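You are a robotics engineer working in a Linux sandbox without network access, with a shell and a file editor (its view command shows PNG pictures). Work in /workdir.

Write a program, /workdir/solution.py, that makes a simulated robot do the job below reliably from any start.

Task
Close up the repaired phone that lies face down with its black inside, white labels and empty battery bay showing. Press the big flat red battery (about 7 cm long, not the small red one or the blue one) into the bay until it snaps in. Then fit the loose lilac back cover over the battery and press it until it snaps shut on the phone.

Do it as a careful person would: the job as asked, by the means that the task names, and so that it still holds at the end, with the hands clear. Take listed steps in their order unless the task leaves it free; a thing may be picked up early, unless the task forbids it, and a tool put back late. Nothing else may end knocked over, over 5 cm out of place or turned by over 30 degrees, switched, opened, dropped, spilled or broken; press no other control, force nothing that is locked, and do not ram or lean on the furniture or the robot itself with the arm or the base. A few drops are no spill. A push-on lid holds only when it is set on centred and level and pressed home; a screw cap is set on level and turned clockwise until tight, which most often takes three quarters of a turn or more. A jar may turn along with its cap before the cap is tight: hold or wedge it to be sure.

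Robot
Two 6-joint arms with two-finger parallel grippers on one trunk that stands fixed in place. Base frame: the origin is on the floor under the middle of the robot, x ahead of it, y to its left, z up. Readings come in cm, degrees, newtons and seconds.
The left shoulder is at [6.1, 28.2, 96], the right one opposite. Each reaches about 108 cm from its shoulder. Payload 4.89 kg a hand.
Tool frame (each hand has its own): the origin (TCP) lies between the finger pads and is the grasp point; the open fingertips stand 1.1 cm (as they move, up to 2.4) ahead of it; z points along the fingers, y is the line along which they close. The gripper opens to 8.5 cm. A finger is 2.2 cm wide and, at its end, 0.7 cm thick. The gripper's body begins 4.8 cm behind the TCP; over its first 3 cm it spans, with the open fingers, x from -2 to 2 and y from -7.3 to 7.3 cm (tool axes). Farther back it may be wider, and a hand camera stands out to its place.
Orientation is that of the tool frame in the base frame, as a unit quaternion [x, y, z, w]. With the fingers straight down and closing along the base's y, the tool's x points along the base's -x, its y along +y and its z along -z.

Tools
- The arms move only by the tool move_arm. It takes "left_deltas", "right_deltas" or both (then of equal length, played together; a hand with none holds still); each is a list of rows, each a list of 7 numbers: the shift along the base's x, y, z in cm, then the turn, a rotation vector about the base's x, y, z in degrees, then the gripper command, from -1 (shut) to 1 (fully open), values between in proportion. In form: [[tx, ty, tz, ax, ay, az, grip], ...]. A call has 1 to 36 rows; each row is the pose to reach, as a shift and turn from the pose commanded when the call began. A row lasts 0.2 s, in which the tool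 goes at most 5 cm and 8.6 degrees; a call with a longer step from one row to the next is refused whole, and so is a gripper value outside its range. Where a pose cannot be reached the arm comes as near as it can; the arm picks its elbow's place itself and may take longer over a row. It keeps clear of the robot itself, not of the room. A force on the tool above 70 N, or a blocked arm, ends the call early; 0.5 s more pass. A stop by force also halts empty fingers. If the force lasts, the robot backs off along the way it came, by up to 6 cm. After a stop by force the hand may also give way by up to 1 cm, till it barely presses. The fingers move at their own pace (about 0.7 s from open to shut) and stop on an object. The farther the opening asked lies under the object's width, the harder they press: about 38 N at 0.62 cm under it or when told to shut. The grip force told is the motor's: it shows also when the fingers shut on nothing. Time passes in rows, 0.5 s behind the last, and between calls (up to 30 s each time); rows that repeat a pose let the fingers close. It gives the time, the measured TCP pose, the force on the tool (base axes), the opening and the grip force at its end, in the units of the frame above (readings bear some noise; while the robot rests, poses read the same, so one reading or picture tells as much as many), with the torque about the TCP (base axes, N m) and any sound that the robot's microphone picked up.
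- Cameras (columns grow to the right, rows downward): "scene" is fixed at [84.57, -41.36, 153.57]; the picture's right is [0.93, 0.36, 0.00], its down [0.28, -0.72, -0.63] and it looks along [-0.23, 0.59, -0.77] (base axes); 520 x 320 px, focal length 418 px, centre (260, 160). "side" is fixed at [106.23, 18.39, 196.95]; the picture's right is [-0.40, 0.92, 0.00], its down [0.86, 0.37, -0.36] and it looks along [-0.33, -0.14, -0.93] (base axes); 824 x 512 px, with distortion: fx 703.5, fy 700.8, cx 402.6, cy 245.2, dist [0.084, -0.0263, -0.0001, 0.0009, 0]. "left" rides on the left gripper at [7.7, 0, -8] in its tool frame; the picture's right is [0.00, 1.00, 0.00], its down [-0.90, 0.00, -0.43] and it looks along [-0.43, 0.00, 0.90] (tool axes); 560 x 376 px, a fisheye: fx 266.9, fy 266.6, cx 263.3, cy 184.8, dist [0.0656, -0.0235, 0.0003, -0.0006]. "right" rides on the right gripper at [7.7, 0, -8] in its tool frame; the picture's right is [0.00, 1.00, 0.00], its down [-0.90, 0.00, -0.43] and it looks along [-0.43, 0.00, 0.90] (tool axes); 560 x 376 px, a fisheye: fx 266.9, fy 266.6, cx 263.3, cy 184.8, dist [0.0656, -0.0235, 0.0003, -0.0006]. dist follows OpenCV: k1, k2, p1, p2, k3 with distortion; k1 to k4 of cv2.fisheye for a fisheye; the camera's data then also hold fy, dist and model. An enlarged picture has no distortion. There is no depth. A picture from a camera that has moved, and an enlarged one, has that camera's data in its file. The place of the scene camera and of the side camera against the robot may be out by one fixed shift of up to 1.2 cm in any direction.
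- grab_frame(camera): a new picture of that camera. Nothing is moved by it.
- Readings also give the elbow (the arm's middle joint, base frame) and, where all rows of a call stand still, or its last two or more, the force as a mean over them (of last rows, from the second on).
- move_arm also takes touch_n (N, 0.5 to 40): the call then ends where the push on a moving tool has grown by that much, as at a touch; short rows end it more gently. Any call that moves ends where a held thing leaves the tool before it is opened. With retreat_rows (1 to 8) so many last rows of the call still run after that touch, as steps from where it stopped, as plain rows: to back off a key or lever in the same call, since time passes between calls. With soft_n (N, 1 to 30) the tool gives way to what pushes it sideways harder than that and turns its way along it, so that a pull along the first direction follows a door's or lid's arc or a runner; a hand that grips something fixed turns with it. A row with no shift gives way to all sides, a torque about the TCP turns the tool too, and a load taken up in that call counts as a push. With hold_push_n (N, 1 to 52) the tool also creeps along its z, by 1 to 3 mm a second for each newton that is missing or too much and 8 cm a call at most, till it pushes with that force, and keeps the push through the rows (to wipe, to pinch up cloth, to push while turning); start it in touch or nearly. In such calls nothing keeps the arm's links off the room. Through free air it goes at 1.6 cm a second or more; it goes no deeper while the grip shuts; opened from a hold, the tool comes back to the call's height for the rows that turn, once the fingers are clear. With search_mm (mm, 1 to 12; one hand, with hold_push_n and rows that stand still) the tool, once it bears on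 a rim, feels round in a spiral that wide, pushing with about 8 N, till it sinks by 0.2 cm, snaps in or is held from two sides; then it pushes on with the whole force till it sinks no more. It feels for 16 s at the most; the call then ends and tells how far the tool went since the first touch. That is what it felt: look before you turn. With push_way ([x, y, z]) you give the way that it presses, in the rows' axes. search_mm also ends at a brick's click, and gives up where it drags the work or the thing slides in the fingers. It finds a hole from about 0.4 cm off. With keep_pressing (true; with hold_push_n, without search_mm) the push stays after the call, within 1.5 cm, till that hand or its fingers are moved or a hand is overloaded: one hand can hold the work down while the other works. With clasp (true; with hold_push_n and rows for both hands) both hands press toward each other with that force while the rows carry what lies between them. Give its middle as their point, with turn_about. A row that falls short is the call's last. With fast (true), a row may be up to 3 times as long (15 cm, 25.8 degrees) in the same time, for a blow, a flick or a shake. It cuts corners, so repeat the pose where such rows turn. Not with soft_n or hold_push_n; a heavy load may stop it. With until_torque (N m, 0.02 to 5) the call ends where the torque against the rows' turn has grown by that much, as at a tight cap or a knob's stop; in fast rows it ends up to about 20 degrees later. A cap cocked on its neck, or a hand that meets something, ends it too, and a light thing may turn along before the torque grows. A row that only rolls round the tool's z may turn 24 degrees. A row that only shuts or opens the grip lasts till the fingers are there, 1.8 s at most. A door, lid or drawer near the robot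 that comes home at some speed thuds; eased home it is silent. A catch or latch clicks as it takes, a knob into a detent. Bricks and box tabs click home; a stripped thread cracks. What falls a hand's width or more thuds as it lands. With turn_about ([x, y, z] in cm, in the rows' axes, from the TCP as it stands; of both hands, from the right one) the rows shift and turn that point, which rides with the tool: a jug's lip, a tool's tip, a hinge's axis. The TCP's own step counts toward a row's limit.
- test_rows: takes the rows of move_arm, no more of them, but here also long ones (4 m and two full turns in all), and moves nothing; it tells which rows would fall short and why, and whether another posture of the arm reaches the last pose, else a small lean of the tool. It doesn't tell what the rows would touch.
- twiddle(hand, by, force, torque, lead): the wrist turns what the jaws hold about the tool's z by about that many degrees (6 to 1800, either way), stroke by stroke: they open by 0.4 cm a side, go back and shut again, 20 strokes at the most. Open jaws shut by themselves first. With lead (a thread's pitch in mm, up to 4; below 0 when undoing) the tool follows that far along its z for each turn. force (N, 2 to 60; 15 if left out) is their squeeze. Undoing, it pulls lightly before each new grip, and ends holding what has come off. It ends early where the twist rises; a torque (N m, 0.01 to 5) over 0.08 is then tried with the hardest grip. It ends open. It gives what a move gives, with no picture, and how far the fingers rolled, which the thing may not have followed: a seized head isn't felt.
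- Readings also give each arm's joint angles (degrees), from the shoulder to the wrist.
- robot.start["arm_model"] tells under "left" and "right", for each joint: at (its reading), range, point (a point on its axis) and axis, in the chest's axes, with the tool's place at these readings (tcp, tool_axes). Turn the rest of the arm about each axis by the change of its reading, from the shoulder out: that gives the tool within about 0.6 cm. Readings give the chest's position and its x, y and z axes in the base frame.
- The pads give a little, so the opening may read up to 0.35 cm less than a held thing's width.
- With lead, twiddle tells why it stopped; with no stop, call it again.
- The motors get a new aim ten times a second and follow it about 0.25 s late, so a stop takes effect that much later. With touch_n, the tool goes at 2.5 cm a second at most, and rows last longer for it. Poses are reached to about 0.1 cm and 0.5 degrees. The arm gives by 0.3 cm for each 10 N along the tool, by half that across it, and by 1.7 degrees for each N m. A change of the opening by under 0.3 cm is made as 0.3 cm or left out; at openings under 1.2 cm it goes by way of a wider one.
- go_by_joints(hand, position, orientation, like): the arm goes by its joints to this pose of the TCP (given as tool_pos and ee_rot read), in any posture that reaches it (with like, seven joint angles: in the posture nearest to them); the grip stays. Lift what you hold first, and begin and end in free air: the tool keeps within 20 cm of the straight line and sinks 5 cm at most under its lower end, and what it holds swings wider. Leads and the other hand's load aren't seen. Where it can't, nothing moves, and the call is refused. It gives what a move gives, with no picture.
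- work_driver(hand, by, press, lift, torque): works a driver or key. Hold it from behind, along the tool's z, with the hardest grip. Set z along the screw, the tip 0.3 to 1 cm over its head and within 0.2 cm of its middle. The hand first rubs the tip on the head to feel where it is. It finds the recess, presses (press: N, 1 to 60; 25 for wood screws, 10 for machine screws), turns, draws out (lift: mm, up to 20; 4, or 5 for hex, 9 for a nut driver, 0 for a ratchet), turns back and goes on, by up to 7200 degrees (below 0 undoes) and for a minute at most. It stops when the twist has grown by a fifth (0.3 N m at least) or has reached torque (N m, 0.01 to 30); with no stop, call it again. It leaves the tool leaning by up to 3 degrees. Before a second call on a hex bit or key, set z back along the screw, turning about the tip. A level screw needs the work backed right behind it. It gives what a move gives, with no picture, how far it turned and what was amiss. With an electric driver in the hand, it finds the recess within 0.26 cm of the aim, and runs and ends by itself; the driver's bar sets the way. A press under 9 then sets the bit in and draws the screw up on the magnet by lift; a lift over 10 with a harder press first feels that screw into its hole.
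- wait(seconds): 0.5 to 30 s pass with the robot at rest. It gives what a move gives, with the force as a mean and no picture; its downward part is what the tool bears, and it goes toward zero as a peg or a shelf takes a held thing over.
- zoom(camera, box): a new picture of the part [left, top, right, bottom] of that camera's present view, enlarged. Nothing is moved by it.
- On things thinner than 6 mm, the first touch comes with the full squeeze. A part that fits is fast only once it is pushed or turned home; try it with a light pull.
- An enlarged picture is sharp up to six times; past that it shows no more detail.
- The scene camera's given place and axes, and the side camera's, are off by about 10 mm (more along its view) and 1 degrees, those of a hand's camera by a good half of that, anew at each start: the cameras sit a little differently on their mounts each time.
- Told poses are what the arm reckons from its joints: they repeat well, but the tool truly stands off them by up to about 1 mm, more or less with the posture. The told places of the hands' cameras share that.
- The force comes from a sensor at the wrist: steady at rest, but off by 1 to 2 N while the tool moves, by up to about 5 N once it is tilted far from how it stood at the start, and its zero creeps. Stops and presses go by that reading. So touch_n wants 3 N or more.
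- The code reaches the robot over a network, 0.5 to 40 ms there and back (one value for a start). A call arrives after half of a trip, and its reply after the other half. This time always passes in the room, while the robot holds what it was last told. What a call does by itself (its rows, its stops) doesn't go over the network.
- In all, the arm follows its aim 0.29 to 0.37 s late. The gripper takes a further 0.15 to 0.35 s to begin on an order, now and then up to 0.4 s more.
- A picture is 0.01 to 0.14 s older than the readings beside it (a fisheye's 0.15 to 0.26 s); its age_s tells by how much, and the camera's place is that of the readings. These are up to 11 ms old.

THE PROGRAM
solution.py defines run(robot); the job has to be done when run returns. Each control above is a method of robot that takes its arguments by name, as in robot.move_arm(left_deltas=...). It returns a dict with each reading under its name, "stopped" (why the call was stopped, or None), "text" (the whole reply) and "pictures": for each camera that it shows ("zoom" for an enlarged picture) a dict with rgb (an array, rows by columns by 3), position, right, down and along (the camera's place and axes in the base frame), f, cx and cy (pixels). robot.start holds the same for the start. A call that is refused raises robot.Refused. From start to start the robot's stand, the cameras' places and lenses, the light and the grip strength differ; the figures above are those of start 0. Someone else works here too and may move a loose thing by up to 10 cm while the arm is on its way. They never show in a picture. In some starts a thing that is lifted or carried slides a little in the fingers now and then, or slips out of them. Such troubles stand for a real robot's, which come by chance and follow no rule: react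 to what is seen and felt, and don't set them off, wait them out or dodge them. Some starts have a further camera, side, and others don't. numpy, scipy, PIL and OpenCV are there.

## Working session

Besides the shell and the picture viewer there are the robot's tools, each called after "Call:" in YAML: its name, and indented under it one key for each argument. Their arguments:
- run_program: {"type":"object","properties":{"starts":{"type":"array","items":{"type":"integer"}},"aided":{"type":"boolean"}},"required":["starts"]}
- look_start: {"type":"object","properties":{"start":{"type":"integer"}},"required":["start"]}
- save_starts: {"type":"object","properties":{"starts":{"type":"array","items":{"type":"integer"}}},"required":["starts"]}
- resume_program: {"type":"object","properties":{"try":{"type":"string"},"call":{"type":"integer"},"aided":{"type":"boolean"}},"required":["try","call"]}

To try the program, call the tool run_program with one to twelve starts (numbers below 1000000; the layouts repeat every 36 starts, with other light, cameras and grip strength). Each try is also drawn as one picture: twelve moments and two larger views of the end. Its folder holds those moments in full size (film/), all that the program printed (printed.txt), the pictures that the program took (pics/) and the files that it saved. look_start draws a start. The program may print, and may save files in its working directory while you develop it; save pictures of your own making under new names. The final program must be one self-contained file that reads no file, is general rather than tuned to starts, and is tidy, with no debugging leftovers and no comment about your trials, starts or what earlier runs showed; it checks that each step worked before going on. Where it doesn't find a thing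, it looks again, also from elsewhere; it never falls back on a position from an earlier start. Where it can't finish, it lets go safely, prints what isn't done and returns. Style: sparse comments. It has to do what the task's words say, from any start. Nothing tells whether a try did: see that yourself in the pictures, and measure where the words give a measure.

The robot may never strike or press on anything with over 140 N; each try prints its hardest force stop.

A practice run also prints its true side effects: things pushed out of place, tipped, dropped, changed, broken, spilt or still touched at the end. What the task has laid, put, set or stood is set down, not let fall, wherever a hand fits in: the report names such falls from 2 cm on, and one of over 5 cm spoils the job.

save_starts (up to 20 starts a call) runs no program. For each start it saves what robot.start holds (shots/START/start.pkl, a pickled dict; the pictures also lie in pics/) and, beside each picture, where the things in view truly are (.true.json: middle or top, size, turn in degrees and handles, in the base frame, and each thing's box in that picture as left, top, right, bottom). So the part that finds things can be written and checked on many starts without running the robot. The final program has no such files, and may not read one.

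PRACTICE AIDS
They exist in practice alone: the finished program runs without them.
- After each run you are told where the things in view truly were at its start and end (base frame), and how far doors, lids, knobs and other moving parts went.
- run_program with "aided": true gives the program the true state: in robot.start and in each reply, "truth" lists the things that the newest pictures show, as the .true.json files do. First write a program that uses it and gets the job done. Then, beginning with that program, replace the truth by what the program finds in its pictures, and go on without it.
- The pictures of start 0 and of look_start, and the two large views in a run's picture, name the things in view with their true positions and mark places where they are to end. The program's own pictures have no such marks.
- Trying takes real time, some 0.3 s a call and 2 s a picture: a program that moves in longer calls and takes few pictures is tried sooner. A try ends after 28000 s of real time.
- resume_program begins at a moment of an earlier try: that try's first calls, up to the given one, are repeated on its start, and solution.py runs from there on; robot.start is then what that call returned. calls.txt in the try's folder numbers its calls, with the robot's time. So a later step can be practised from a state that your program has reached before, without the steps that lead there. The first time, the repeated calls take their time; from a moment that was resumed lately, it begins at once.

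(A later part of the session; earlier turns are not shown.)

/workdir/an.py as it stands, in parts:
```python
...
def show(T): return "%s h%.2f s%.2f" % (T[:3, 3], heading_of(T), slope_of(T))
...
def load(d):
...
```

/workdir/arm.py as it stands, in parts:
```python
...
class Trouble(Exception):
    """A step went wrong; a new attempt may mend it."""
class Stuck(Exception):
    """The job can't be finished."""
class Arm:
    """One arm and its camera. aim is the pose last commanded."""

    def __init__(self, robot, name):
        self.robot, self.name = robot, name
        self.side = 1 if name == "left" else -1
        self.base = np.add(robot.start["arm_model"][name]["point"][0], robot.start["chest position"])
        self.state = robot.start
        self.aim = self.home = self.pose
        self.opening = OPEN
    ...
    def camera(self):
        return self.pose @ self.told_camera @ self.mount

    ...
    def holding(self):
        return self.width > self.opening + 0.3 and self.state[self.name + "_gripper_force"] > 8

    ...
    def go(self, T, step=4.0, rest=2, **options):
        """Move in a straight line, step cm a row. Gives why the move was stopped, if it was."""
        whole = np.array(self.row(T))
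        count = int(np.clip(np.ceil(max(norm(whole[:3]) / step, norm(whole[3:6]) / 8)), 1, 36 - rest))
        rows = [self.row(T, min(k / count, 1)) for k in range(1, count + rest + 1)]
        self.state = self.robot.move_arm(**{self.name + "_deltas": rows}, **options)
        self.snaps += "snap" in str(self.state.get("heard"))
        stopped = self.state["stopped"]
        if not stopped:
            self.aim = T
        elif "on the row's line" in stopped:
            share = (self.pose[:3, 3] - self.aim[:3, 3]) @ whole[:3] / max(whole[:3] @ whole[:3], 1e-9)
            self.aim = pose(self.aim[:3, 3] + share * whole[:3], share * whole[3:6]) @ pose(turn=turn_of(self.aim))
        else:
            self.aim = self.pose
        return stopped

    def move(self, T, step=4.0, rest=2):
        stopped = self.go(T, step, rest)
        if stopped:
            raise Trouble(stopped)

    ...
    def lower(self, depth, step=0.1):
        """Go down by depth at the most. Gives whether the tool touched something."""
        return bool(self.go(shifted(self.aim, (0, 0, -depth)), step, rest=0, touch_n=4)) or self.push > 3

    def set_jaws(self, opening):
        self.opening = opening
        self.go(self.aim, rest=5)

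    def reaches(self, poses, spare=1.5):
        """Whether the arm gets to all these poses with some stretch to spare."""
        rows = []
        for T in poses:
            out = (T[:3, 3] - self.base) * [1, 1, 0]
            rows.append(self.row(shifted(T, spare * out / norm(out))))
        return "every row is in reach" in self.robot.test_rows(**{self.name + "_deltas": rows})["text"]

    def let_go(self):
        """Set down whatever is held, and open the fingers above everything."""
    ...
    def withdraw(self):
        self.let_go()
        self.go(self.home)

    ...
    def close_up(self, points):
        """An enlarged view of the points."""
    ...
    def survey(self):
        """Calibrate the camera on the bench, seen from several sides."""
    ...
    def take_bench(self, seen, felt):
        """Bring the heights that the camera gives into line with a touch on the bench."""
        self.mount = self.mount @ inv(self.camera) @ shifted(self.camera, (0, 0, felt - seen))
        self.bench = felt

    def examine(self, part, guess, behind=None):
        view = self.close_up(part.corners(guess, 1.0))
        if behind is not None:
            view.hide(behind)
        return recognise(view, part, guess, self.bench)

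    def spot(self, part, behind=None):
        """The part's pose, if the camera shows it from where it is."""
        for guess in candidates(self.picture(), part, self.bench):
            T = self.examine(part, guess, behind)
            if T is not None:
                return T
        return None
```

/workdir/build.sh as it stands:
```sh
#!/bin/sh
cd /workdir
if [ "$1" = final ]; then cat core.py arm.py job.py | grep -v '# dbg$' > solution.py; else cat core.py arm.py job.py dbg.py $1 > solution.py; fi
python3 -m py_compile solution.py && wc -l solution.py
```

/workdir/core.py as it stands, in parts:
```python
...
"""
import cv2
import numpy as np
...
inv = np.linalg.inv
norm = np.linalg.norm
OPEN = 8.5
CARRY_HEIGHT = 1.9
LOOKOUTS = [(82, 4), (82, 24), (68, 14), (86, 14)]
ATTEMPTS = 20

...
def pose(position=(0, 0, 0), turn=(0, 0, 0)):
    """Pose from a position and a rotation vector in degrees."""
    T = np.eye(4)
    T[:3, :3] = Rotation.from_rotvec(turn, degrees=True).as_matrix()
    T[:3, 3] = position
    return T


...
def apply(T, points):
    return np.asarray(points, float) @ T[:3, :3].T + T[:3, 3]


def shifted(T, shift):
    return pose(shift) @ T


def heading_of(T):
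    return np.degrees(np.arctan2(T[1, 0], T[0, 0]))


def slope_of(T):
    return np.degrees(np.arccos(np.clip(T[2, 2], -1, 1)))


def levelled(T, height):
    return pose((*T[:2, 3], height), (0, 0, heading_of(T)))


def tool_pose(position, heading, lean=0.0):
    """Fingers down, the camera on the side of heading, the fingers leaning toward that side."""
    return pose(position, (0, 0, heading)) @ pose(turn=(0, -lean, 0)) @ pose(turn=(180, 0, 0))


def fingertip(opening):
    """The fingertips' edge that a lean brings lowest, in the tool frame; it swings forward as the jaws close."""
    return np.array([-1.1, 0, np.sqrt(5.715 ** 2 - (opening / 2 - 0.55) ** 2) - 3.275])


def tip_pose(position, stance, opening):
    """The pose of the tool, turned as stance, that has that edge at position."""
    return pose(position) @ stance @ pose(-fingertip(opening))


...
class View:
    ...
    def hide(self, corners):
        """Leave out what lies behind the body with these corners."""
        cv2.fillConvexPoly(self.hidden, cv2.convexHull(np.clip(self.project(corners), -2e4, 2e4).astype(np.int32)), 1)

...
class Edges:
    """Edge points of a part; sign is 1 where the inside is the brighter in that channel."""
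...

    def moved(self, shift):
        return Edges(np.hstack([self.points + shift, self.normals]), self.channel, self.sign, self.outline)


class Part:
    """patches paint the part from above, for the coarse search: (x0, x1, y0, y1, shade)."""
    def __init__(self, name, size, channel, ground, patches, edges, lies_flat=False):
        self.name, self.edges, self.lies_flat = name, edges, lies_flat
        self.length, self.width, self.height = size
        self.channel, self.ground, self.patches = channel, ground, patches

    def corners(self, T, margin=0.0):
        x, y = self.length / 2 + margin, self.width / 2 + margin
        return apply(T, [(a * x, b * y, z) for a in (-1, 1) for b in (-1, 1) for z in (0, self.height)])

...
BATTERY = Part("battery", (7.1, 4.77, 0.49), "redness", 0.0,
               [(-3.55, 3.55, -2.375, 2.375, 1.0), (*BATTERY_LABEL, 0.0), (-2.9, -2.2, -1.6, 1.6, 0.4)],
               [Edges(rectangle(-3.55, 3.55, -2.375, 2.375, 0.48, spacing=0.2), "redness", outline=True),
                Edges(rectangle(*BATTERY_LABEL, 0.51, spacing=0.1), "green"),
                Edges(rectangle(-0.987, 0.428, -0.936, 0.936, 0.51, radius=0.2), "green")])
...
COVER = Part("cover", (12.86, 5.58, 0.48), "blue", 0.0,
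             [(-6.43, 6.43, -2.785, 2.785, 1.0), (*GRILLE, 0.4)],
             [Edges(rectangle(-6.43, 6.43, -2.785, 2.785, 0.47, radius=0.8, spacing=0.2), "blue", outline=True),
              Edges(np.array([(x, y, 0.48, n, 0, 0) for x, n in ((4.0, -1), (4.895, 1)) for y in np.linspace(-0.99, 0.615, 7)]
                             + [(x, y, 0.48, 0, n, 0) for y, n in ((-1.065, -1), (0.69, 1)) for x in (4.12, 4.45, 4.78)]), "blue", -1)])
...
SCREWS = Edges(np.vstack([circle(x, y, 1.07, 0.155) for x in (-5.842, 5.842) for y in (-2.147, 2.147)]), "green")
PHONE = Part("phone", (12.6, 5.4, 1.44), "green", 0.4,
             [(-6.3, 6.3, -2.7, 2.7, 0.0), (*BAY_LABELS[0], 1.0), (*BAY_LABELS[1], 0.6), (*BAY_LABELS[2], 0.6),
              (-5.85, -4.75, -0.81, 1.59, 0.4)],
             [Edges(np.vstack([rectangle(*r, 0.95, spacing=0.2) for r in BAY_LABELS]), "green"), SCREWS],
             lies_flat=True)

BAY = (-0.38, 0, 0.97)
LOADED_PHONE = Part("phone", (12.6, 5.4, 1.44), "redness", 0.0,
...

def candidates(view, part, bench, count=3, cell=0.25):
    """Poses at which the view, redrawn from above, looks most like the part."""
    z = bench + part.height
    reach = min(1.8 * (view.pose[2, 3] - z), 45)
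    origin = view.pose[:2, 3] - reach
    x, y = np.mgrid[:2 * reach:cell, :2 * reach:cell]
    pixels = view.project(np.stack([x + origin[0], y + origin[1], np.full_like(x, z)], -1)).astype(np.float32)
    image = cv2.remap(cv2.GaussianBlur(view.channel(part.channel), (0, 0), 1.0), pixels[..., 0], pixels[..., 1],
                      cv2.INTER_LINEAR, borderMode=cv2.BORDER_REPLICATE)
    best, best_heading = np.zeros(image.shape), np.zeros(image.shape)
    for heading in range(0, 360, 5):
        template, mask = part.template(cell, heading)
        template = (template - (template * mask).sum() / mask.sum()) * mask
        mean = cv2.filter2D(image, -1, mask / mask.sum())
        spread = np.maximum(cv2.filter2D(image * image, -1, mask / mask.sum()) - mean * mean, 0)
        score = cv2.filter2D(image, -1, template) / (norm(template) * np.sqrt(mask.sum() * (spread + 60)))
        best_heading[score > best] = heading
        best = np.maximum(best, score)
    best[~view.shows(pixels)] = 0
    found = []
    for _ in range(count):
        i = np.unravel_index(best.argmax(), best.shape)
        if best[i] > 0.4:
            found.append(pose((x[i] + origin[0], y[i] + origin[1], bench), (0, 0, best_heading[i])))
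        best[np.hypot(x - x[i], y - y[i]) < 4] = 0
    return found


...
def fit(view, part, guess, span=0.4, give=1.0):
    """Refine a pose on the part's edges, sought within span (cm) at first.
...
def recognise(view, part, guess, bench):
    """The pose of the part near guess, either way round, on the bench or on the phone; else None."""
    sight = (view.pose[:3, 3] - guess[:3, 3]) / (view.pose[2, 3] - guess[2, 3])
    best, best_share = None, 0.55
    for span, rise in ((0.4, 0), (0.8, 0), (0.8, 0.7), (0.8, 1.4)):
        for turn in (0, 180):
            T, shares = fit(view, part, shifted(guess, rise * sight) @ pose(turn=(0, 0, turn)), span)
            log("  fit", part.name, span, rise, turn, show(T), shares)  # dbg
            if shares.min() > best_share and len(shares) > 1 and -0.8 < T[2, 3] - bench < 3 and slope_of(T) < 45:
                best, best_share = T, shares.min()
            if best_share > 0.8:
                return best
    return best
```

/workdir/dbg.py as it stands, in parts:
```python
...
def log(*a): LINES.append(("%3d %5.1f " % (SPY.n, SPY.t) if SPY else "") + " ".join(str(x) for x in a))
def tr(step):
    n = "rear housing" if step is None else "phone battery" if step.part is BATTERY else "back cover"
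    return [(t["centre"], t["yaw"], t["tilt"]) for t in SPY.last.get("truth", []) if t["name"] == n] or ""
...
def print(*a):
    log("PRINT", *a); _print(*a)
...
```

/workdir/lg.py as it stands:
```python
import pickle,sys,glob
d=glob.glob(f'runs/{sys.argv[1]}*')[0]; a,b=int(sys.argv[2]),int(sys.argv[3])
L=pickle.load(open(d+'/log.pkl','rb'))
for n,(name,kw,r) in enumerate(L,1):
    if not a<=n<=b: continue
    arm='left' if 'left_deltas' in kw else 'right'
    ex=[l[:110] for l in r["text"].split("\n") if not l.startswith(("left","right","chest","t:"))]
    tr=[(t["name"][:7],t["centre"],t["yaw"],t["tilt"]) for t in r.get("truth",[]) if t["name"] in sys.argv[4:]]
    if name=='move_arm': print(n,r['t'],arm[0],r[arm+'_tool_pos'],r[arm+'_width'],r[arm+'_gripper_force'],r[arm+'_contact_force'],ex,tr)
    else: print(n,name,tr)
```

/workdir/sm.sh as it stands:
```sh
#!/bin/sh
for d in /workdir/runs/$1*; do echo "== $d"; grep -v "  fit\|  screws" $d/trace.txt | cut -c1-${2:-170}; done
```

```bash
cd /workdir && ./sm.sh 022_start14 200; ./sm.sh 022_start15 200
```

```text
== /workdir/runs/022_start14
  8   9.0 right survey [ 0.395  0.386 -0.839] [ 0.031 -0.008 -0.414] 77.85 [446, 221, 334, 106, 224, 383]
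 11  13.8 found phone [89.104 -0.077 77.897] h89.93 s0.00
 13  13.8 found battery [ 88.983 -17.015  78.036] h89.80 s0.21
 15  13.8 found cover [89.201 16.945 77.809] h89.81 s0.11
 16  13.8 stance right 0 15
 18  25.0 above [ 89.136 -17.076  77.953] h89.92 s0.71 heights [0.078 0.137 0.074 0.133] [([89.0, -17.0, 78.2], -90.0, 0)]
 20  29.8 bench seen 77.95 felt 77.92 True
 24  34.6 lifted [ 89.364 -17.1    79.779] h89.89 s0.76 4.75
 26  36.8 PRINT battery: stopped in row 7 (right hand): the held thing left the tool; the commanded pose is now the measured one
 30  41.1 found battery [90.146 -8.056 78.868] h89.68 s15.00
 31  41.1 stance right 0 15
 33  44.6 above [90.143 -8.098 78.833] h89.74 s15.01 heights [-0.031  0.027  1.806  1.863] [([90.0, -8.1, 79.2], -90.0, 15)]
 38  52.2 lifted [90.362 -8.08  79.773] h90.14 s0.24 4.75
 41  53.9 phone [89.206  0.061 77.847] h90.43 s0.00 z -0.07 [([89.0, 0.2, 79.1], -89.0, 0)]
 45  56.6  hover [-0.035  0.03   0.045] h-0.38 s0.38
 47  59.2  touch [-0.017  0.03   0.347] h-0.38 s0.39 heights [1.238 1.23  1.284 1.276] tool 79.19
 50  61.7 stance right 0 20
 52  63.0 above [89.175 -0.32  78.86 ] h90.16 s0.57 heights [0.929 0.975 0.911 0.957] [([89.0, -0.2, 79.2], -90.0, 0)]
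 58  73.0  press 0 [-2.5, 0.7, 13.6] snaps 1
 62  78.8 above [89.208 -0.297 78.867] h90.15 s0.61 heights [0.923 0.974 0.925 0.975] [([89.0, -0.2, 79.2], -90.0, 0)]
 74  94.5 left survey [-0.362  0.271 -0.55 ] [ 0.227 -0.209  0.146] 77.93 [574, 268, 423, 123, 243, 475]
 74  94.5 stance left 180 20
 76  98.9 above [89.054 16.899 77.929] h89.84 s0.19 heights [ 0.015  0.019 -0.027 -0.023] [([89.0, 17.0, 78.2], -90.0, 0)]
 78 103.4 bench seen 77.93 felt 78.01 True
 82 108.2 lifted [89.051 16.876 79.869] h89.80 s0.29 5.56
 85 110.8 phone [89.016  0.101 78.022] h90.53 s0.00 z 0.02 [([89.0, 0.2, 79.1], -89.0, 0)]
 89 113.6  hover [-0.021 -0.01   0.019] h-0.19 s0.34
 91 116.4  touch [0.004 0.029 0.138] h-0.18 s0.27 heights [1.276 1.265 1.222 1.211] tool 79.22
 93 119.3 stance left 180 15
 95 120.5 above [89.002  0.128 79.25 ] h90.35 s0.20 heights [1.262 1.268 1.218 1.224] [([89.0, 0.2, 79.5], -89.0, 0)]
104 134.1  press 0 [-1.8, -1.1, 21.7] snaps 1
108 140.5 above [88.992  0.152 79.144] h90.36 s0.21 heights [1.158 1.161 1.112 1.116] [([89.0, 0.2, 79.3], -89.0, 0)]
110 146.4 PRINT Done: the battery and the cover have snapped in.
== /workdir/runs/022_start15
  8   9.1 right survey [ 0.188 -0.038 -1.013] [-0.217  0.296 -0.34 ] 78.0 [474, 244, 386, 127, 283, 487]
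 11  15.0 found phone [83.867  5.013 78.027] h90.13 s0.00
 13  15.0 found battery [ 83.86  -11.948  78.13 ] h90.13 s0.09
 15  15.0 found cover [83.85  22.054 78.028] h90.07 s0.11
 16  15.0 stance right 0 15
 18  26.7 above [ 83.9   -11.941  78.152] h90.10 s0.13 heights [0.148 0.159 0.152 0.162] [([84.0, -12.0, 78.2], -90.0, 0)]
 20  31.6 bench seen 78.15 felt 78.00 True
 24  36.3 lifted [ 83.784 -11.922  79.805] h90.04 s0.45 4.75
 26  38.0 PRINT battery: stopped in row 5 (right hand): the held thing left the tool; the commanded pose is now the measured one
 30  42.0 found battery [84.528 -6.665 78.011] h91.50 s0.09
 31  42.0 stance right 0 15
 33  45.4 above [84.489 -6.687 77.975] h91.50 s0.21 heights [-0.033 -0.016 -0.033 -0.015] [([84.6, -6.8, 78.2], -89.0, 0)]
 35  50.0 bench seen 77.97 felt 77.99 True
 39  54.5 lifted [84.41  -6.718 79.822] h91.51 s0.53 4.75
 41  56.3 PRINT battery: stopped in row 6 (right hand): the held thing left the tool; the commanded pose is now the measured one
 45  60.4 found battery [84.041 -0.547 79.453] h92.44 s0.26
 46  60.4 stance right 0 15
 48  63.8 above [84.034 -0.571 79.431] h92.45 s0.24 heights [1.422 1.439 1.439 1.456] [([84.1, -0.6, 79.7], -88.0, 0)]
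 53  70.9 lifted [83.943 -0.562 79.804] h92.42 s0.53 4.75
 56  72.5 phone [83.904  5.019 77.906] h90.27 s0.00 z -0.09 [([84.0, 5.0, 79.1], -90.0, 0)]
 58  74.0 PRINT battery: stopped in row 3 (right hand): the held thing left the tool; the commanded pose is now the measured one
 62  78.3 found battery [83.864  2.724 79.303] h90.28 s5.76
 63  78.3 stance right 0 15
 65  82.7 above [83.87   2.746 79.278] h90.28 s5.65 heights [1.627 1.644 0.929 0.946] [([84.0, 2.7, 79.5], -90.0, 6)]
 70  90.1 lifted [83.786  2.695 79.879] h90.05 s0.90 4.75
 73  91.8 phone [83.814  5.06  77.88 ] h90.11 s0.00 z -0.11 [([83.9, 5.0, 79.1], -90.0, 0)]
 77  94.4  hover [ 0.02   0.015 -0.075] h-0.04 s0.37
 79  96.8  touch [0.025 0.004 0.324] h-0.04 s0.44 heights [1.191 1.193 1.245 1.247] tool 79.17
 81  99.3 stance right 0 15
 83 100.6 above [83.868  4.69  78.932] h90.17 s0.17 heights [0.944 0.953 0.928 0.936] [([83.9, 4.6, 79.2], -90.0, 0)]
 86 107.3  press 0 [0.2, 0.0, 0.6] snaps 1
 90 113.2 above [83.862  4.662 78.95 ] h90.16 s0.10 heights [0.952 0.96  0.958 0.965] [([83.9, 4.6, 79.2], -90.0, 0)]
101 127.9 left survey [-0.65  -0.024  0.278] [ 0.194  0.196 -0.678] 78.09 [475, 263, 427, 100, 242, 446]
101 127.9 stance left 180 15
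103 131.0 above [83.988 22.098 78.084] h89.99 s0.25 heights [ 0.018  0.027 -0.035 -0.026] [([84.0, 22.0, 78.2], -90.0, 0)]
105 135.5 bench seen 78.08 felt 78.00 True
109 140.2 lifted [83.976 22.065 79.826] h90.02 s0.55 5.56
111 142.1 PRINT cover: stopped in row 6 (left hand): the held thing left the tool; the commanded pose is now the measured one
115 145.9 found cover [84.472 14.118 78.896] h88.64 s7.47
116 145.9 stance left 180 15
118 148.8 above [84.45  14.129 78.878] h88.65 s7.52 heights [ 1.449  1.794 -0.034  0.31 ] [([84.5, 14.1, 79.1], -91.0, 7)]
123 156.2 lifted [84.422 14.158 79.866] h88.45 s1.18 5.56
126 157.8 phone [83.882  5.088 78.05 ] h90.13 s0.00 z 0.05 [([83.9, 5.0, 79.1], -90.0, 0)]
130 162.0  hover [-0.015  0.076  0.021] h0.01 s0.22
134 164.3  hover [-0.05  -0.029  0.006] h-0.01 s0.20
138 166.6  hover [ 0.057  0.032 -0.016] h0.01 s0.22
142 168.9  hover [-0.004 -0.053 -0.006] h0.01 s0.22
144 171.3  touch [-0.031 -0.072  0.071] h0.03 s0.18 heights [1.223 1.233 1.191 1.201] tool 79.24
146 173.8 stance left 180 15
148 175.0 above [83.915  5.079 79.215] h90.14 s0.21 heights [1.232 1.242 1.191 1.201] [([84.0, 5.0, 79.5], -90.0, 0)]
157 188.1  press 0 [-4.2, 0.1, 22.7] snaps 1
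161 194.3 above [83.981  5.092 79.116] h90.13 s0.18 heights [1.129 1.138 1.096 1.105] [([84.0, 5.0, 79.3], -90.0, 0)]
163 200.2 PRINT Done: the battery and the cover have snapped in.
```

View /workdir/runs/022_start15/film.png

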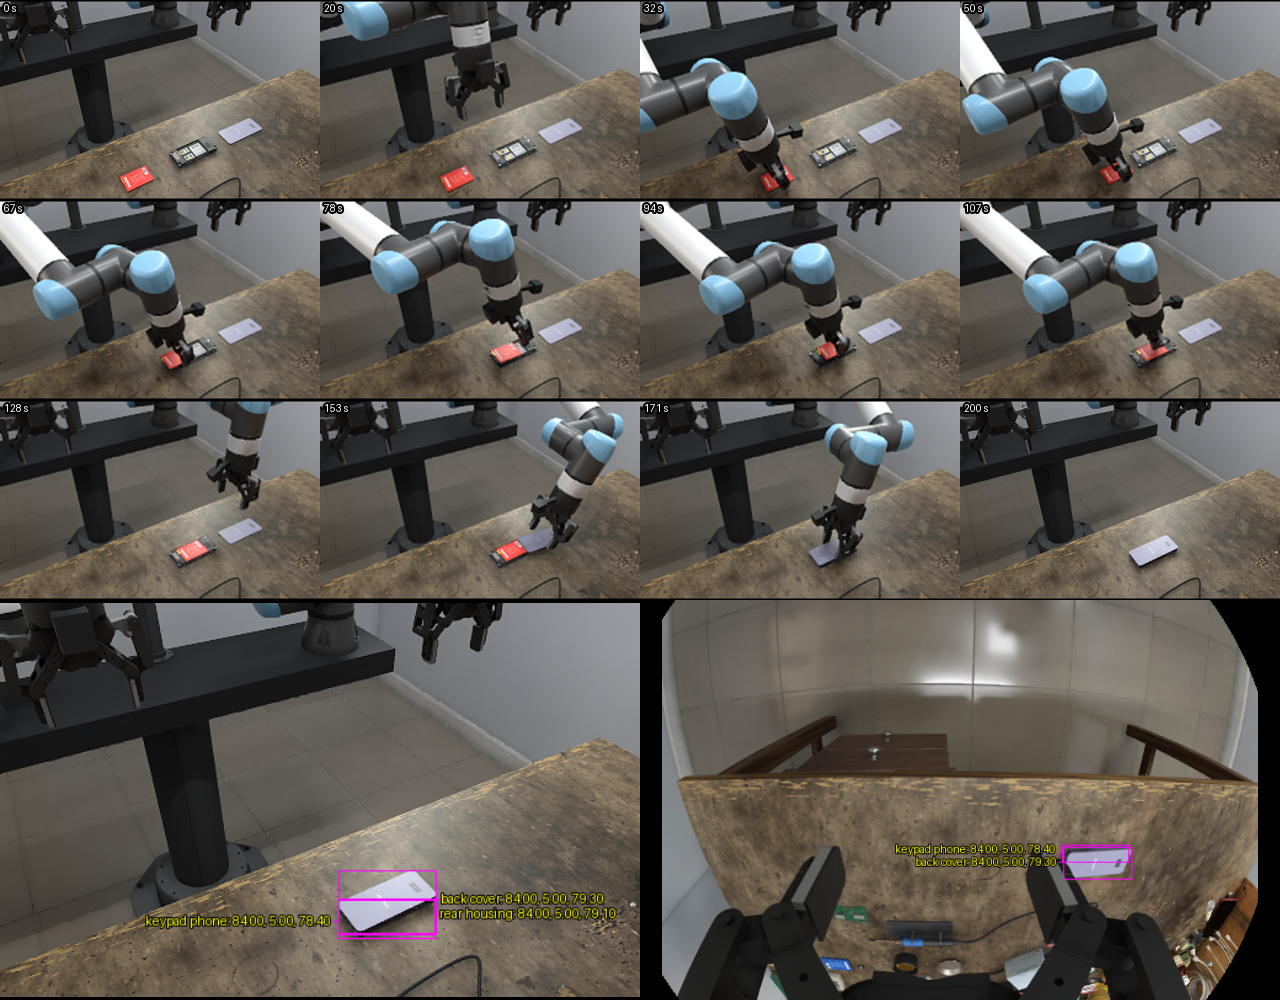

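```bash
cd /workdir && python3 lg.py 022_start15 24 28 "phone battery" | cut -c1-330; echo; python3 lg.py 022_start15 57 60 "phone battery" | cut -c1-330; echo;  python3 lg.py 022_start15 78 88 "phone battery" | cut -c1-330; python3 - <<'E'
import pickle,glob
for d in sorted(glob.glob('/workdir/runs/022*')):
    L=pickle.load(open(d+'/log.pkl','rb'))
    print(d[-7:],[(n,r['heard'],r[('left' if 'left_deltas' in kw else 'right')+'_contact_force'][2]) for n,(name,kw,r) in enumerate(L,1) if r.get('heard')])
E
```

```text
24 zoom [('phone b', [83.9, -12.0, 80.1], -90.0, 0)]
25 test_rows [('phone b', [83.9, -12.0, 80.1], -90.0, 0)]
26 38.0 r [83.98, -3.26, 82.44] 3.89 0.1 [0.0, 0.6, -0.2] ['stopped in row 5 (right hand): the held thing left the tool; the commanded pose is now the measured one'] [('phone b', [84.6, -6.8, 78.2], -89.0, 0)]
27 39.6 r [83.97, -3.27, 87.03] 3.89 0.1 [0.0, 0.3, 0.0] [] [('phone b', [84.6, -6.8, 78.2], -89.0, 0)]
28 42.0 r [83.97, -3.27, 87.02] 8.52 0.1 [0.1, 0.2, 0.0] [] [('phone b', [84.6, -6.8, 78.2], -89.0, 0)]

57 test_rows [('phone b', [84.0, -0.6, 80.2], -90.0, 1)]
58 74.0 r [83.93, 4.19, 82.57] 3.89 0.2 [0.2, 0.4, -0.7] ['stopped in row 3 (right hand): the held thing left the tool; the commanded pose is now the measured one'] [('phone b', [84.0, 2.7, 79.5], -90.0, 6)]
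59 75.7 r [83.93, 4.2, 86.97] 3.89 0.1 [0.2, 0.4, -0.2] [] [('phone b', [84.0, 2.7, 79.5], -90.0, 6)]
60 78.3 r [83.93, 4.2, 86.97] 8.52 0.1 [0.4, 0.3, 0.0] [] [('phone b', [84.0, 2.7, 79.5], -90.0, 6)]

78 96.8 r [83.92, 4.85, 81.78] 4.75 23.3 [0.4, 0.7, 1.0] ['stopped in row 8 (right hand): the force on the tool changed by as much as was asked; the commanded pose now l'] [('phone b', [83.9, 4.6, 79.5], -90.0, 1)]
79 zoom [('phone b', [83.9, 4.6, 79.5], -90.0, 1)]
80 99.3 r [83.92, 4.85, 81.79] 6.48 0.1 [0.4, 0.6, 0.0] [] [('phone b', [83.9, 4.6, 79.2], -90.0, 0)]
81 test_rows [('phone b', [83.9, 4.6, 79.2], -90.0, 0)]
82 100.6 r [83.81, 4.84, 85.44] 6.48 0.0 [-0.1, 0.4, -0.1] [] [('phone b', [83.9, 4.6, 79.2], -90.0, 0)]
83 zoom [('phone b', [83.9, 4.6, 79.2], -90.0, 0)]
84 103.4 r [83.83, 4.82, 85.39] 0.0 23.7 [0.5, 0.0, -0.1] [] [('phone b', [83.9, 4.6, 79.2], -90.0, 0)]
85 104.6 r [83.87, 5.11, 82.61] 0.0 24.4 [0.6, 0.1, -0.2] [] [('phone b', [83.9, 4.6, 79.2], -90.0, 0)]
86 107.3 r [83.85, 5.06, 82.03] 0.0 24.8 [0.2, 0.0, 0.6] ['heard: snap', 'stopped in row 11 (right hand): the force on the tool changed by as much as was asked; the commanded pose now '] [('phone b', [83.9, 4.6, 79.2], -90.0, 0)]
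87 109.3 r [83.87, 5.13, 85.99] 0.0 24.2 [0.0, -0.1, 0.0] [] [('phone b', [83.9, 4.6, 79.2], -90.0, 0)]
88 112.0 r [83.87, 5.13, 85.98] 6.43 0.1 [0.0, -0.1, 0.0] [] [('phone b', [83.9, 4.6, 79.2], -90.0, 0)]
start10 [(47, 'snap', 13.0), (92, 'snap', 22.5)]
start11 [(43, 'snap', 13.0), (96, 'snap', 21.7)]
start12 [(43, 'snap', 13.1), (92, 'snap', 23.8)]
start13 [(47, 'snap', 12.1), (100, 'snap', 22.9)]
start14 [(58, 'snap', 13.6), (104, 'snap', 21.7)]
start15 [(86, 'snap', 0.6), (157, 'snap', 22.7)]
start16 [(51, 'snap', 10.8), (96, 'snap', 21.7)]
start17 [(43, 'snap', 12.1), (88, 'snap', 21.9)]
```

```bash
cd /workdir && cat > mv.py <<'E'
import pickle,glob,sys,numpy as np
for d in sorted(sum((glob.glob(f'/workdir/runs/{p}*') for p in sys.argv[1:]),[])):
    try: L=pickle.load(open(d+'/log.pkl','rb'))
    except Exception: continue
    first={}; out=[]
    for n,(name,kw,r) in enumerate(L,1):
        names=[t['name'] for t in r.get('truth',[])]
        for t in r.get('truth',[]):
            if names.count(t['name'])>1 or 'centre' not in t or 'screw' in t['name'] or 'cable' in t['name']: continue
            c=np.array(t['centre'])
            if t['name'] in first and np.linalg.norm(first[t['name']][:2]-c[:2])>1.0 and c[2]<first[t['name']][2]+.3 and abs(c[2]-first[t['name']][2])<.3:
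                out.append((n,t['name'],first[t['name']].tolist(),c.tolist()))
            first[t['name']]=c
    print(d[-12:],out[:6])
E
python3 mv.py 015 017 022 | cut -c1-300
```

```text
s/015_start1 [(37, 'phone battery', [89.1, -12.0, 80.1], [88.9, -0.6, 80.2]), (37, 'charging socket', [105.5, 34.5, 78.1], [116.6, 12.5, 78.1]), (40, 'phone battery', [88.9, -0.6, 80.2], [89.0, 4.0, 80.2]), (66, 'charging socket', [116.6, 12.5, 78.1], [105.5, 34.5, 78.1]), (81, 'back cover', [89.1, 
s/015_start5 [(36, 'phone battery', [89.1, -17.0, 80.2], [88.9, -5.5, 80.2]), (39, 'phone battery', [88.9, -5.5, 80.2], [88.9, -1.0, 80.2]), (79, 'back cover', [88.9, 17.0, 80.1], [89.1, 5.4, 80.1]), (82, 'back cover', [89.1, 5.4, 80.1], [89.1, 0.6, 80.2])]
s/017_start0 [(26, 'phone battery', [84.0, -12.0, 80.2], [83.9, -0.5, 80.2]), (29, 'phone battery', [83.8, -0.5, 80.2], [84.0, 4.0, 80.2]), (89, 'back cover', [84.1, 10.5, 80.1], [84.1, 5.6, 80.1])]
s/017_start2 [(26, 'phone battery', [89.0, -17.0, 80.1], [89.1, -5.5, 80.2]), (29, 'phone battery', [89.1, -5.5, 80.2], [89.0, -1.0, 80.2]), (71, 'charging socket', [105.5, 29.5, 78.1], [116.6, 7.5, 78.1]), (82, 'rear housing', [89.0, -0.3, 79.3], [87.6, -4.3, 79.4]), (82, 'back cover', [85.4, 9.1, 
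s/017_start6 [(40, 'phone battery', [84.0, -4.6, 80.1], [84.0, -0.5, 80.2]), (43, 'phone battery', [84.0, -0.5, 80.2], [84.0, 4.1, 80.2]), (99, 'back cover', [84.2, 10.5, 80.1], [84.1, 5.6, 80.2]), (122, 'charging socket', [111.6, 12.5, 78.1], [100.5, 34.5, 78.1])]
s/017_start7 [(28, 'phone battery', [89.0, -12.0, 80.1], [88.9, -0.6, 80.2]), (31, 'phone battery', [88.9, -0.6, 80.2], [89.0, 4.0, 80.2]), (72, 'back cover', [88.9, 22.0, 80.1], [89.0, 10.5, 80.1]), (75, 'back cover', [89.0, 10.5, 80.1], [89.0, 5.5, 80.1])]
s/017_start8 [(26, 'phone battery', [89.0, -17.0, 80.2], [89.0, -5.6, 80.1]), (29, 'phone battery', [89.0, -5.6, 80.1], [89.0, -1.1, 80.2]), (72, 'back cover', [89.0, 17.0, 80.1], [88.9, 5.5, 80.2]), (75, 'back cover', [88.9, 5.4, 80.1], [89.0, 0.6, 80.2])]
s/017_start9 [(26, 'phone battery', [84.0, -12.0, 80.1], [84.1, -0.6, 80.2]), (29, 'phone battery', [84.1, -0.6, 80.2], [84.0, 4.0, 80.2]), (68, 'back cover', [84.0, 22.0, 80.1], [83.9, 10.5, 80.1]), (71, 'back cover', [83.9, 10.5, 80.1], [84.0, 5.6, 80.1]), (94, 'charging socket', [111.6, 12.5, 78.
/022_start10 [(28, 'phone battery', [89.0, -12.0, 80.2], [89.0, -0.5, 80.1]), (31, 'phone battery', [89.0, -0.5, 80.1], [89.0, 4.0, 80.1]), (72, 'back cover', [89.0, 22.0, 80.1], [88.9, 10.4, 80.1]), (75, 'back cover', [88.9, 10.4, 80.1], [89.0, 5.6, 80.1])]
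/022_start11 [(26, 'phone battery', [89.0, -17.0, 80.2], [89.0, -5.5, 80.1]), (29, 'phone battery', [89.0, -5.5, 80.1], [89.1, -1.0, 80.2]), (53, 'charging socket', [116.6, 7.5, 78.1], [105.5, 29.5, 78.1]), (68, 'back cover', [88.9, 17.0, 80.1], [88.9, 5.5, 80.1]), (71, 'back cover', [88.9, 5.5, 80.
/022_start12 [(26, 'phone battery', [84.0, -12.1, 80.1], [83.9, -0.5, 80.1]), (29, 'phone battery', [83.9, -0.6, 80.1], [84.0, 4.1, 80.2]), (68, 'back cover', [84.0, 22.0, 80.1], [84.0, 10.5, 80.2]), (71, 'back cover', [84.0, 10.5, 80.2], [84.0, 5.5, 80.2]), (71, 'charging socket', [100.5, 34.5, 78.
/022_start13 [(28, 'phone battery', [89.0, -12.0, 80.1], [89.1, -0.5, 80.2]), (31, 'phone battery', [89.1, -0.5, 80.2], [89.0, 4.0, 80.2]), (72, 'back cover', [89.0, 22.0, 80.1], [89.0, 10.6, 80.1]), (75, 'back cover', [89.0, 10.6, 80.1], [89.0, 5.5, 80.2])]
/022_start14 [(40, 'phone battery', [90.2, -8.0, 80.1], [88.9, -5.5, 80.2]), (43, 'phone battery', [88.9, -5.5, 80.2], [88.9, -0.8, 80.2]), (84, 'back cover', [89.0, 17.0, 80.1], [89.2, 5.7, 80.2]), (87, 'back cover', [89.2, 5.6, 80.2], [89.0, 0.8, 80.2])]
/022_start15 [(9, 'charging socket', [100.5, 34.5, 78.1], [111.6, 12.5, 78.1]), (72, 'phone battery', [83.9, 2.6, 80.2], [84.0, -0.6, 80.1]), (75, 'phone battery', [84.0, -0.6, 80.1], [83.8, 4.0, 80.1]), (93, 'charging socket', [111.6, 12.5, 78.1], [100.5, 34.5, 78.1]), (125, 'back cover', [84.5, 14
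/022_start16 [(28, 'phone battery', [88.9, -12.0, 80.1], [89.0, -0.5, 80.2]), (31, 'phone battery', [89.0, -0.5, 80.2], [89.0, 4.1, 80.2]), (76, 'back cover', [89.0, 22.0, 80.1], [89.0, 10.4, 80.1]), (79, 'back cover', [89.0, 10.4, 80.1], [89.0, 5.6, 80.1])]
/022_start17 [(26, 'phone battery', [89.1, -17.0, 80.1], [89.0, -5.5, 80.2]), (29, 'phone battery', [89.0, -5.6, 80.2], [89.0, -1.0, 80.3]), (68, 'back cover', [89.1, 17.0, 80.1], [89.0, 5.4, 80.1]), (71, 'back cover', [89.0, 5.4, 80.2], [89.0, 0.6, 80.2])]
```

```bash
cd /workdir && cp job.py job_v1.py && cp arm.py arm_v1.py && cp core.py core_v1.py && python3 - <<'E'
import re
c=open('core.py').read()
c=c.replace("CARRY_HEIGHT = 1.9","CARRY_HEIGHT = 2.9\nSQUEEZE = 0.4").replace("ATTEMPTS = 20","ROUNDS = 30")
c=c.replace('''    def moved(self, shift):
        return Edges(np.hstack([self.points + shift, self.normals]), self.channel, self.sign, self.outline)
''','''    def moved(self, T):
        rows = np.hstack([apply(T, self.points), self.normals @ T[:3, :3].T])
        return Edges(rows, self.channel, self.sign, self.outline)
''')
a=c.index("BAY = (-0.38"); b=c.index("def candidates")
c=c[:a]+'''
def loaded_phone(bay):
    """The phone with the battery at this pose in it."""
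    patches = [(x0 + bay[0, 3], x1 + bay[0, 3], *rest) for x0, x1, *rest in BATTERY.patches]
    edges = [edges.moved(bay) for edges in BATTERY.edges] + [SCREWS]
    return Part("phone", PHONE.size, "redness", 0.0, patches, edges, lies_flat=True)


'''+c[b:]
c=c.replace("        self.length, self.width, self.height = size\n","        self.length, self.width, self.height = self.size = size\n")
open('core.py','w').write(c)
a=open('arm.py').read()
a=a.replace('''        self.snaps += "snap" in str(self.state.get("heard"))
''','''        heard = str(self.state.get("heard"))
        self.snaps += heard.count("snap") - heard.count("pop")
''')
a=a.replace('''    """One arm and its camera. aim is the pose last commanded."""''','''    """One arm and its camera. aim is the pose last commanded; snaps counts the snaps heard, less the pops."""''')
a=a.replace("self.width > self.opening + 0.3 and","self.width > self.opening + SQUEEZE / 3 and")
open('arm.py','w').write(a)
E
cat > job.py <<'E'


# ---------------------------------------------------------------- the job

class Step:
    """How a part goes onto the phone.

    grip_height is that of the fingertips over the part's underside. The underside has entered its seat
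    when it is less than entered above the bench, and lies in it when it is less than lying above it.
    """

    def __init__(self, part, seat, grip_height, entered, lying):
        self.part, self.seat = part, pose(seat)
        self.grip_height, self.entered, self.lying = grip_height, entered, lying

    def grip(self, stance):
        """The tool's pose in the frame of the gripped part."""
        return tip_pose((-0.35 * stance[0, 0], 0, self.grip_height), stance, self.part.width)


BATTERY_STEP = Step(BATTERY, (-0.38, 0, 0.97), grip_height=0.17, entered=1.4, lying=1.2)
COVER_STEP = Step(COVER, (0, 0, 1.09), grip_height=0.07, entered=1.37, lying=1.37)
STEPS = [BATTERY_STEP, COVER_STEP]


class Job:
    """phone and places hold the poses last seen; done counts the steps that are checked and still hold."""

    def __init__(self, robot):
        self.robot = robot
        self.arms = [Arm(robot, "right"), Arm(robot, "left")]
        self.arm = self.arms[0]
        self.phone, self.places = None, {}
        self.phone_looks = PHONE
        self.done = 0

    @property
    def snaps(self):
        return sum(arm.snaps for arm in self.arms)

    def do(self):
        self.phone = self.find(PHONE)
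        self.places = {step.part: self.find(step.part) for step in STEPS}
        for _ in range(ROUNDS):
            try:
                self.advance()
            except (Trouble, self.robot.Refused) as trouble:
                print(f"Trying again: {trouble}.")
                self.arm.let_go()
            if self.done == len(STEPS):
                return
        raise Stuck(f"the {STEPS[self.done].part.name} won't snap in")

    def advance(self):
        """Look at the part whose turn it is, and do the next thing that it needs."""
        if self.snaps < self.done:
            self.done, self.phone_looks = 0, PHONE
        if self.done == 0 and self.heights(COVER, self.locate(COVER)).max() > 0.6:
            return self.set_aside(COVER_STEP, self.pick(COVER_STEP, *self.approach(COVER_STEP)))
        step = STEPS[self.done]
        T, stance = self.approach(step)
        heights = self.heights(step.part, T)
        if heights.min() < step.seat[2, 3] - 0.35 or heights.max() > step.lying:
            self.arm.snaps += self.done - self.snaps
            self.place(step, self.pick(step, T, stance))
        elif self.snaps <= self.done:
            self.press(step, T, stance)
        else:
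            self.done += 1
            if step is BATTERY_STEP:
                self.learn_bay(T)

    def heights(self, part, T):
        """Of the underside's corners, above the bench."""
        return part.corners(T)[::2, 2] - self.arm.bench

    def use(self, arm):
        """Make this the working arm; the other one stays out of the way."""
        if arm is not self.arm:
            self.arm.withdraw()
            self.arm = arm
        if arm.bench is None:
            arm.survey()

    def find(self, part):
        T = None if self.arm.bench is None else self.arm.spot(part)
        for arm in sorted(self.arms, key=lambda a: a is not self.arm):
            for x, y in LOOKOUTS:
                if T is None:
                    self.use(arm)
                    arm.move(tool_pose((x, y * arm.side, arm.bench + 18), 180, -15))
                    T = arm.spot(part)
        if T is None:
            raise Stuck(f"the {part.name} is not to be seen")
        log("found", part.name, show(T))  # dbg
        return T

    def locate(self, part):
        if part not in self.places:
            self.places[part] = self.find(part)
        return self.places[part]

    def approach(self, step):
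        """Bring an open hand over the part. Gives the part's pose and the hand's stance."""
        part = step.part
        for _ in range(3):
            expected = self.locate(part)
            del self.places[part]
            stance = self.choose_stance(step, expected)
            self.arm.opening = part.width + 1.7
            self.arm.move(shifted(expected @ step.grip(stance), (0, 0, 4)))
            T = self.arm.examine(part, expected)
            if T is not None and np.abs(part.corners(T) - part.corners(expected)).max() < 1.5:
                log("above", show(T), "heights", self.heights(part, T), tr(step))  # dbg
                return T, stance
            self.arm.let_go()
        raise Trouble(f"the {part.name} is not where it was")

    def choose_stance(self, step, T):
        """Take an arm and a small lean of its fingers that reach both the part and its seat, or else the siding."""
        arms = sorted(self.arms, key=lambda arm: norm(T[:3, 3] - arm.base) - 6 * (arm is self.arm))
        goals = [self.phone @ step.seat] + [self.siding()] * int(norm((self.siding() - T)[:2, 3]) > 3)
        for goal, leans, arm in product(goals, [(15, 20, 25), (30, 35, 40, 45)], arms):
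            self.use(arm)
            heading = 0 if goal[:2, 0] @ (goal[:2, 3] - arm.base[:2]) > 0 else 180
            for lean in leans:
                stance = tool_pose((0, 0, 0), heading, lean)
                if arm.reaches([shifted(place @ step.grip(stance), (0, 0, z)) for place in (T, goal) for z in (5, 0)]):
                    log("stance", arm.name, heading, lean)  # dbg
                    return stance
        raise Stuck(f"the {step.part.name} or its seat is out of reach")

    def siding(self):
        """A place beside the phone, on the robot's side of it."""
        return levelled(self.phone, self.arm.bench) @ pose((0, -8.5 * np.sign(self.phone[0, 1]), 0))

    def pick(self, step, T, stance):
        """Take the part by its long sides and lift it. Gives the tool's pose in its frame."""
        arm, part = self.arm, step.part
        on_bench = T[2, 3] < arm.bench + 0.6 and slope_of(T) < 2
        T = levelled(T, T[2, 3]) if on_bench else T
        target = T @ step.grip(stance)
        if self.heights(part, T).min() > 0.6 and part.width < PHONE.width:
            sunk = arm.bench + PHONE.height - apply(target, fingertip(part.width))[2]
            target = shifted(target, (0, 0, max(sunk, 0)))
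        arm.move(shifted(target, (0, 0, 2)), rest=0)
        if on_bench:
            touched = arm.lower(3.6, step=0.2)
            felt = apply(arm.pose, fingertip(arm.width))[2]
            log("bench seen %.2f felt %.2f" % (T[2, 3], felt), touched)  # dbg
            if not touched or abs(felt - T[2, 3]) > 0.6:
                raise Trouble(f"the fingers don't find the bench beside the {part.name}")
            arm.take_bench(T[2, 3], felt)
            T, target = (shifted(X, (0, 0, felt - T[2, 3])) for X in (T, target))
            arm.move(target, rest=0)
        elif arm.lower(2, step=0.2) and arm.pose[2, 3] > target[2, 3] + 0.2:
            raise Trouble("something is in the fingers' way")
        arm.set_jaws(part.width - SQUEEZE)
        self.check_held(part)
        hold = inv(T) @ arm.aim
        self.carry(part, levelled(T, arm.bench + CARRY_HEIGHT) @ hold, step=1)
        T = self.see_held(part, hold)[1]
        log("lifted", show(T), arm.width, arm.state[arm.name + "_gripper_force"])  # dbg
        return inv(T) @ arm.aim

    def check_held(self, part):
        if not self.arm.holding or abs(self.arm.width - part.width) > 0.35:
            raise Trouble(f"the fingers don't hold the {part.name}")

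    def carry(self, part, T, step=2, rest=2):
        self.arm.move(T, step, rest)
        self.check_held(part)

    def see_held(self, part, hold):
        guess = self.arm.pose @ inv(hold)
        view = self.arm.close_up(PHONE.corners(guess, 0.8))
        T, shares = fit(view, part, guess)
        if shares.min() < 0.55:
            T = recognise(view, part, guess, self.arm.bench)
        if T is None:
            raise Trouble(f"the {part.name} has shifted in the fingers")
        return view, T

    def see_over_phone(self, part, hold):
        """The part's pose; the phone's is refined where its screws show past the part."""
        view, T = self.see_held(part, hold)
        view.hide(part.corners(T, 0.2))
        phone, shares = fit(view, PHONE, self.phone, span=0.2, give=0.02)
        if shares.min() > 0.6:
            log("  screws", show(inv(self.phone) @ phone), shares)  # dbg
            self.phone = phone
        return T

    def learn_bay(self, T):
        """Measure how the battery at T sits in the phone, so that it can serve as the phone's mark."""
        self.phone = levelled(T, T[2, 3]) @ inv(BATTERY_STEP.seat)
        T = self.see_over_phone(BATTERY, inv(T) @ self.arm.pose)
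        self.phone_looks = loaded_phone(levelled(inv(self.phone) @ T, BATTERY_STEP.seat[2, 3]))
        log("bay", show(inv(self.phone) @ T))  # dbg

    def sight_phone(self, part, hold):
        """Measure the phone past the held part, following it if it has been moved. Gives whether that worked."""
        arm, way = self.arm, np.sign(hold[0, 0])
        for back in (5.5, -3, 14):
            for _ in range(3):
                T = levelled(self.phone, arm.bench + CARRY_HEIGHT) @ pose((-way * back, 0, 0))
                if not arm.reaches([T @ hold], spare=0.3):
                    break
                self.carry(part, T @ hold)
                behind = part.corners(T, 0.4)
                phone = arm.examine(self.phone_looks, self.phone, behind)
                phone = arm.spot(self.phone_looks, behind) if phone is None else phone
                if phone is None:
                    break
                log("phone", show(phone), "z %.2f" % (phone[2, 3] - arm.bench), tr(None))  # dbg
                moved = np.abs(PHONE.corners(phone) - PHONE.corners(self.phone)).max()
                self.phone = phone
                if moved < 1.5:
                    return True
        return False

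    def line_up(self, step, hold):
        """Hold the part just above its seat. Gives the tool's pose in the part's frame."""
        arm, part = self.arm, step.part
        height = arm.bench + PHONE.height + 0.2
        aim = levelled(self.phone @ step.seat, height) @ hold
        backward = -0.6 * np.sign(hold[0, 0]) * self.phone[:3, 0]
        self.carry(part, shifted(aim, backward + (0, 0, arm.bench + CARRY_HEIGHT - height)), rest=0)
        for _ in range(4):
            # The arm stops a little short, and alike each time if it always comes the same way.
            self.carry(part, shifted(aim, backward + (0, 0, 0.3)), rest=0)
            self.carry(part, aim)
            T = self.see_over_phone(part, hold)
            hold = inv(T) @ aim
            hover = levelled(self.phone @ step.seat, height)
            miss = inv(hover) @ T
            log(" hover", show(miss))  # dbg
            if abs(heading_of(miss)) > 0.5 or slope_of(miss) > 1:
                aim = hover @ hold
            elif np.any(abs(miss[:3, 3]) > (0.05, 0.04, 0.15)):
                aim = shifted(aim, 0.8 * (hover[:3, 3] - T[:3, 3]))
            else:
                break
        return hold

    def place(self, step, hold):
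        """Lower the held part into its seat and release it; where this grip won't do, set it aside."""
        arm, part = self.arm, step.part
        for _ in range(4):
            if not self.sight_phone(part, hold) or not arm.reaches([self.phone @ step.seat @ hold], spare=0.5):
                break
            hold = self.line_up(step, hold)
            arm.lower(1.2)
            self.check_held(part)
            T = self.see_over_phone(part, hold)
            log(" touch", show(inv(self.phone @ step.seat) @ T), "heights", self.heights(part, T), "tool %.2f" % (arm.pose @ inv(hold))[2, 3])  # dbg
            if self.heights(part, T).max() < step.entered:
                arm.set_jaws(part.width + 1.7)
                self.places[part] = self.phone @ step.seat
                return
            hold = inv(T) @ arm.aim
            self.carry(part, levelled(T, arm.bench + CARRY_HEIGHT) @ hold, step=1, rest=0)
        self.set_aside(step, hold)

    def set_aside(self, step, hold):
        """Lay the held part on the siding, and look for the phone afresh."""
        log("set aside")  # dbg
        self.carry(step.part, shifted(self.siding(), (0, 0, CARRY_HEIGHT)) @ hold)
        self.arm.let_go()
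        self.phone = self.find(loaded_phone(BATTERY_STEP.seat) if step is COVER_STEP else PHONE)

    def press(self, step, T, stance):
        """Press with the shut fingers, ever harder, until the snap is heard."""
        arm, part = self.arm, step.part
        arm.set_jaws(0)
        for along in (0, -0.3, 0.3):
            top = levelled(T, T[2, 3]) @ tip_pose((along * part.length, 0, part.height), stance, 0)
            arm.move(shifted(top, (0, 0, 0.6)))
            if not arm.lower(1.4):
                raise Trouble(f"the fingers don't meet the {part.name}")
            for _ in range(12):
                if self.snaps != self.done or arm.push > 40 or arm.go(shifted(arm.aim, (0, 0, -0.25)), rest=1):
                    break
            log(" press", along, arm.state[arm.name + "_contact_force"], "snaps", self.snaps)  # dbg
            arm.go(shifted(top, (0, 0, 4)), step=1)
            if self.snaps != self.done:
                arm.set_jaws(part.width + 1.7)
                self.places[part] = T
                return
        raise Trouble(f"no snap is heard from the {part.name}")


def run(robot):
    job = Job(robot)
    try:
        job.do()
    except (Stuck, Trouble, robot.Refused) as reason:
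        print(f"Stopped: {reason}.")
    job.arm.withdraw()
    if job.done < len(STEPS):
        print("Not done: snapping in the " + " and the ".join(step.part.name for step in STEPS[job.done:]) + ".")
    else:
        print("Done: the battery and the cover have snapped in.")
E
sed -i 's/^import cv2$/from itertools import product\n\nimport cv2/' core.py
sed -i 's/-0.8 < T\[2, 3\] - bench < 3 and/-0.8 < T[2, 3] - bench < 4 and/' core.py
./build.sh; sed -n 1,22p core.py
```

```text
835 solution.py
"""Snap the red battery into the open phone, then snap the back cover on.

Lengths are in cm. Poses are 4x4 matrices in the base frame. A part's own frame lies in the middle of
its underside: x along it toward the phone's speaker end, y across it, z up.
"""
from itertools import product

import cv2
import numpy as np
from scipy.ndimage import gaussian_filter1d, map_coordinates
from scipy.optimize import least_squares
from scipy.spatial.transform import Rotation

inv = np.linalg.inv
norm = np.linalg.norm

OPEN = 8.5
CARRY_HEIGHT = 2.9
SQUEEZE = 0.4
LOOKOUTS = [(82, 4), (82, 24), (68, 14), (86, 14)]
ROUNDS = 30
```

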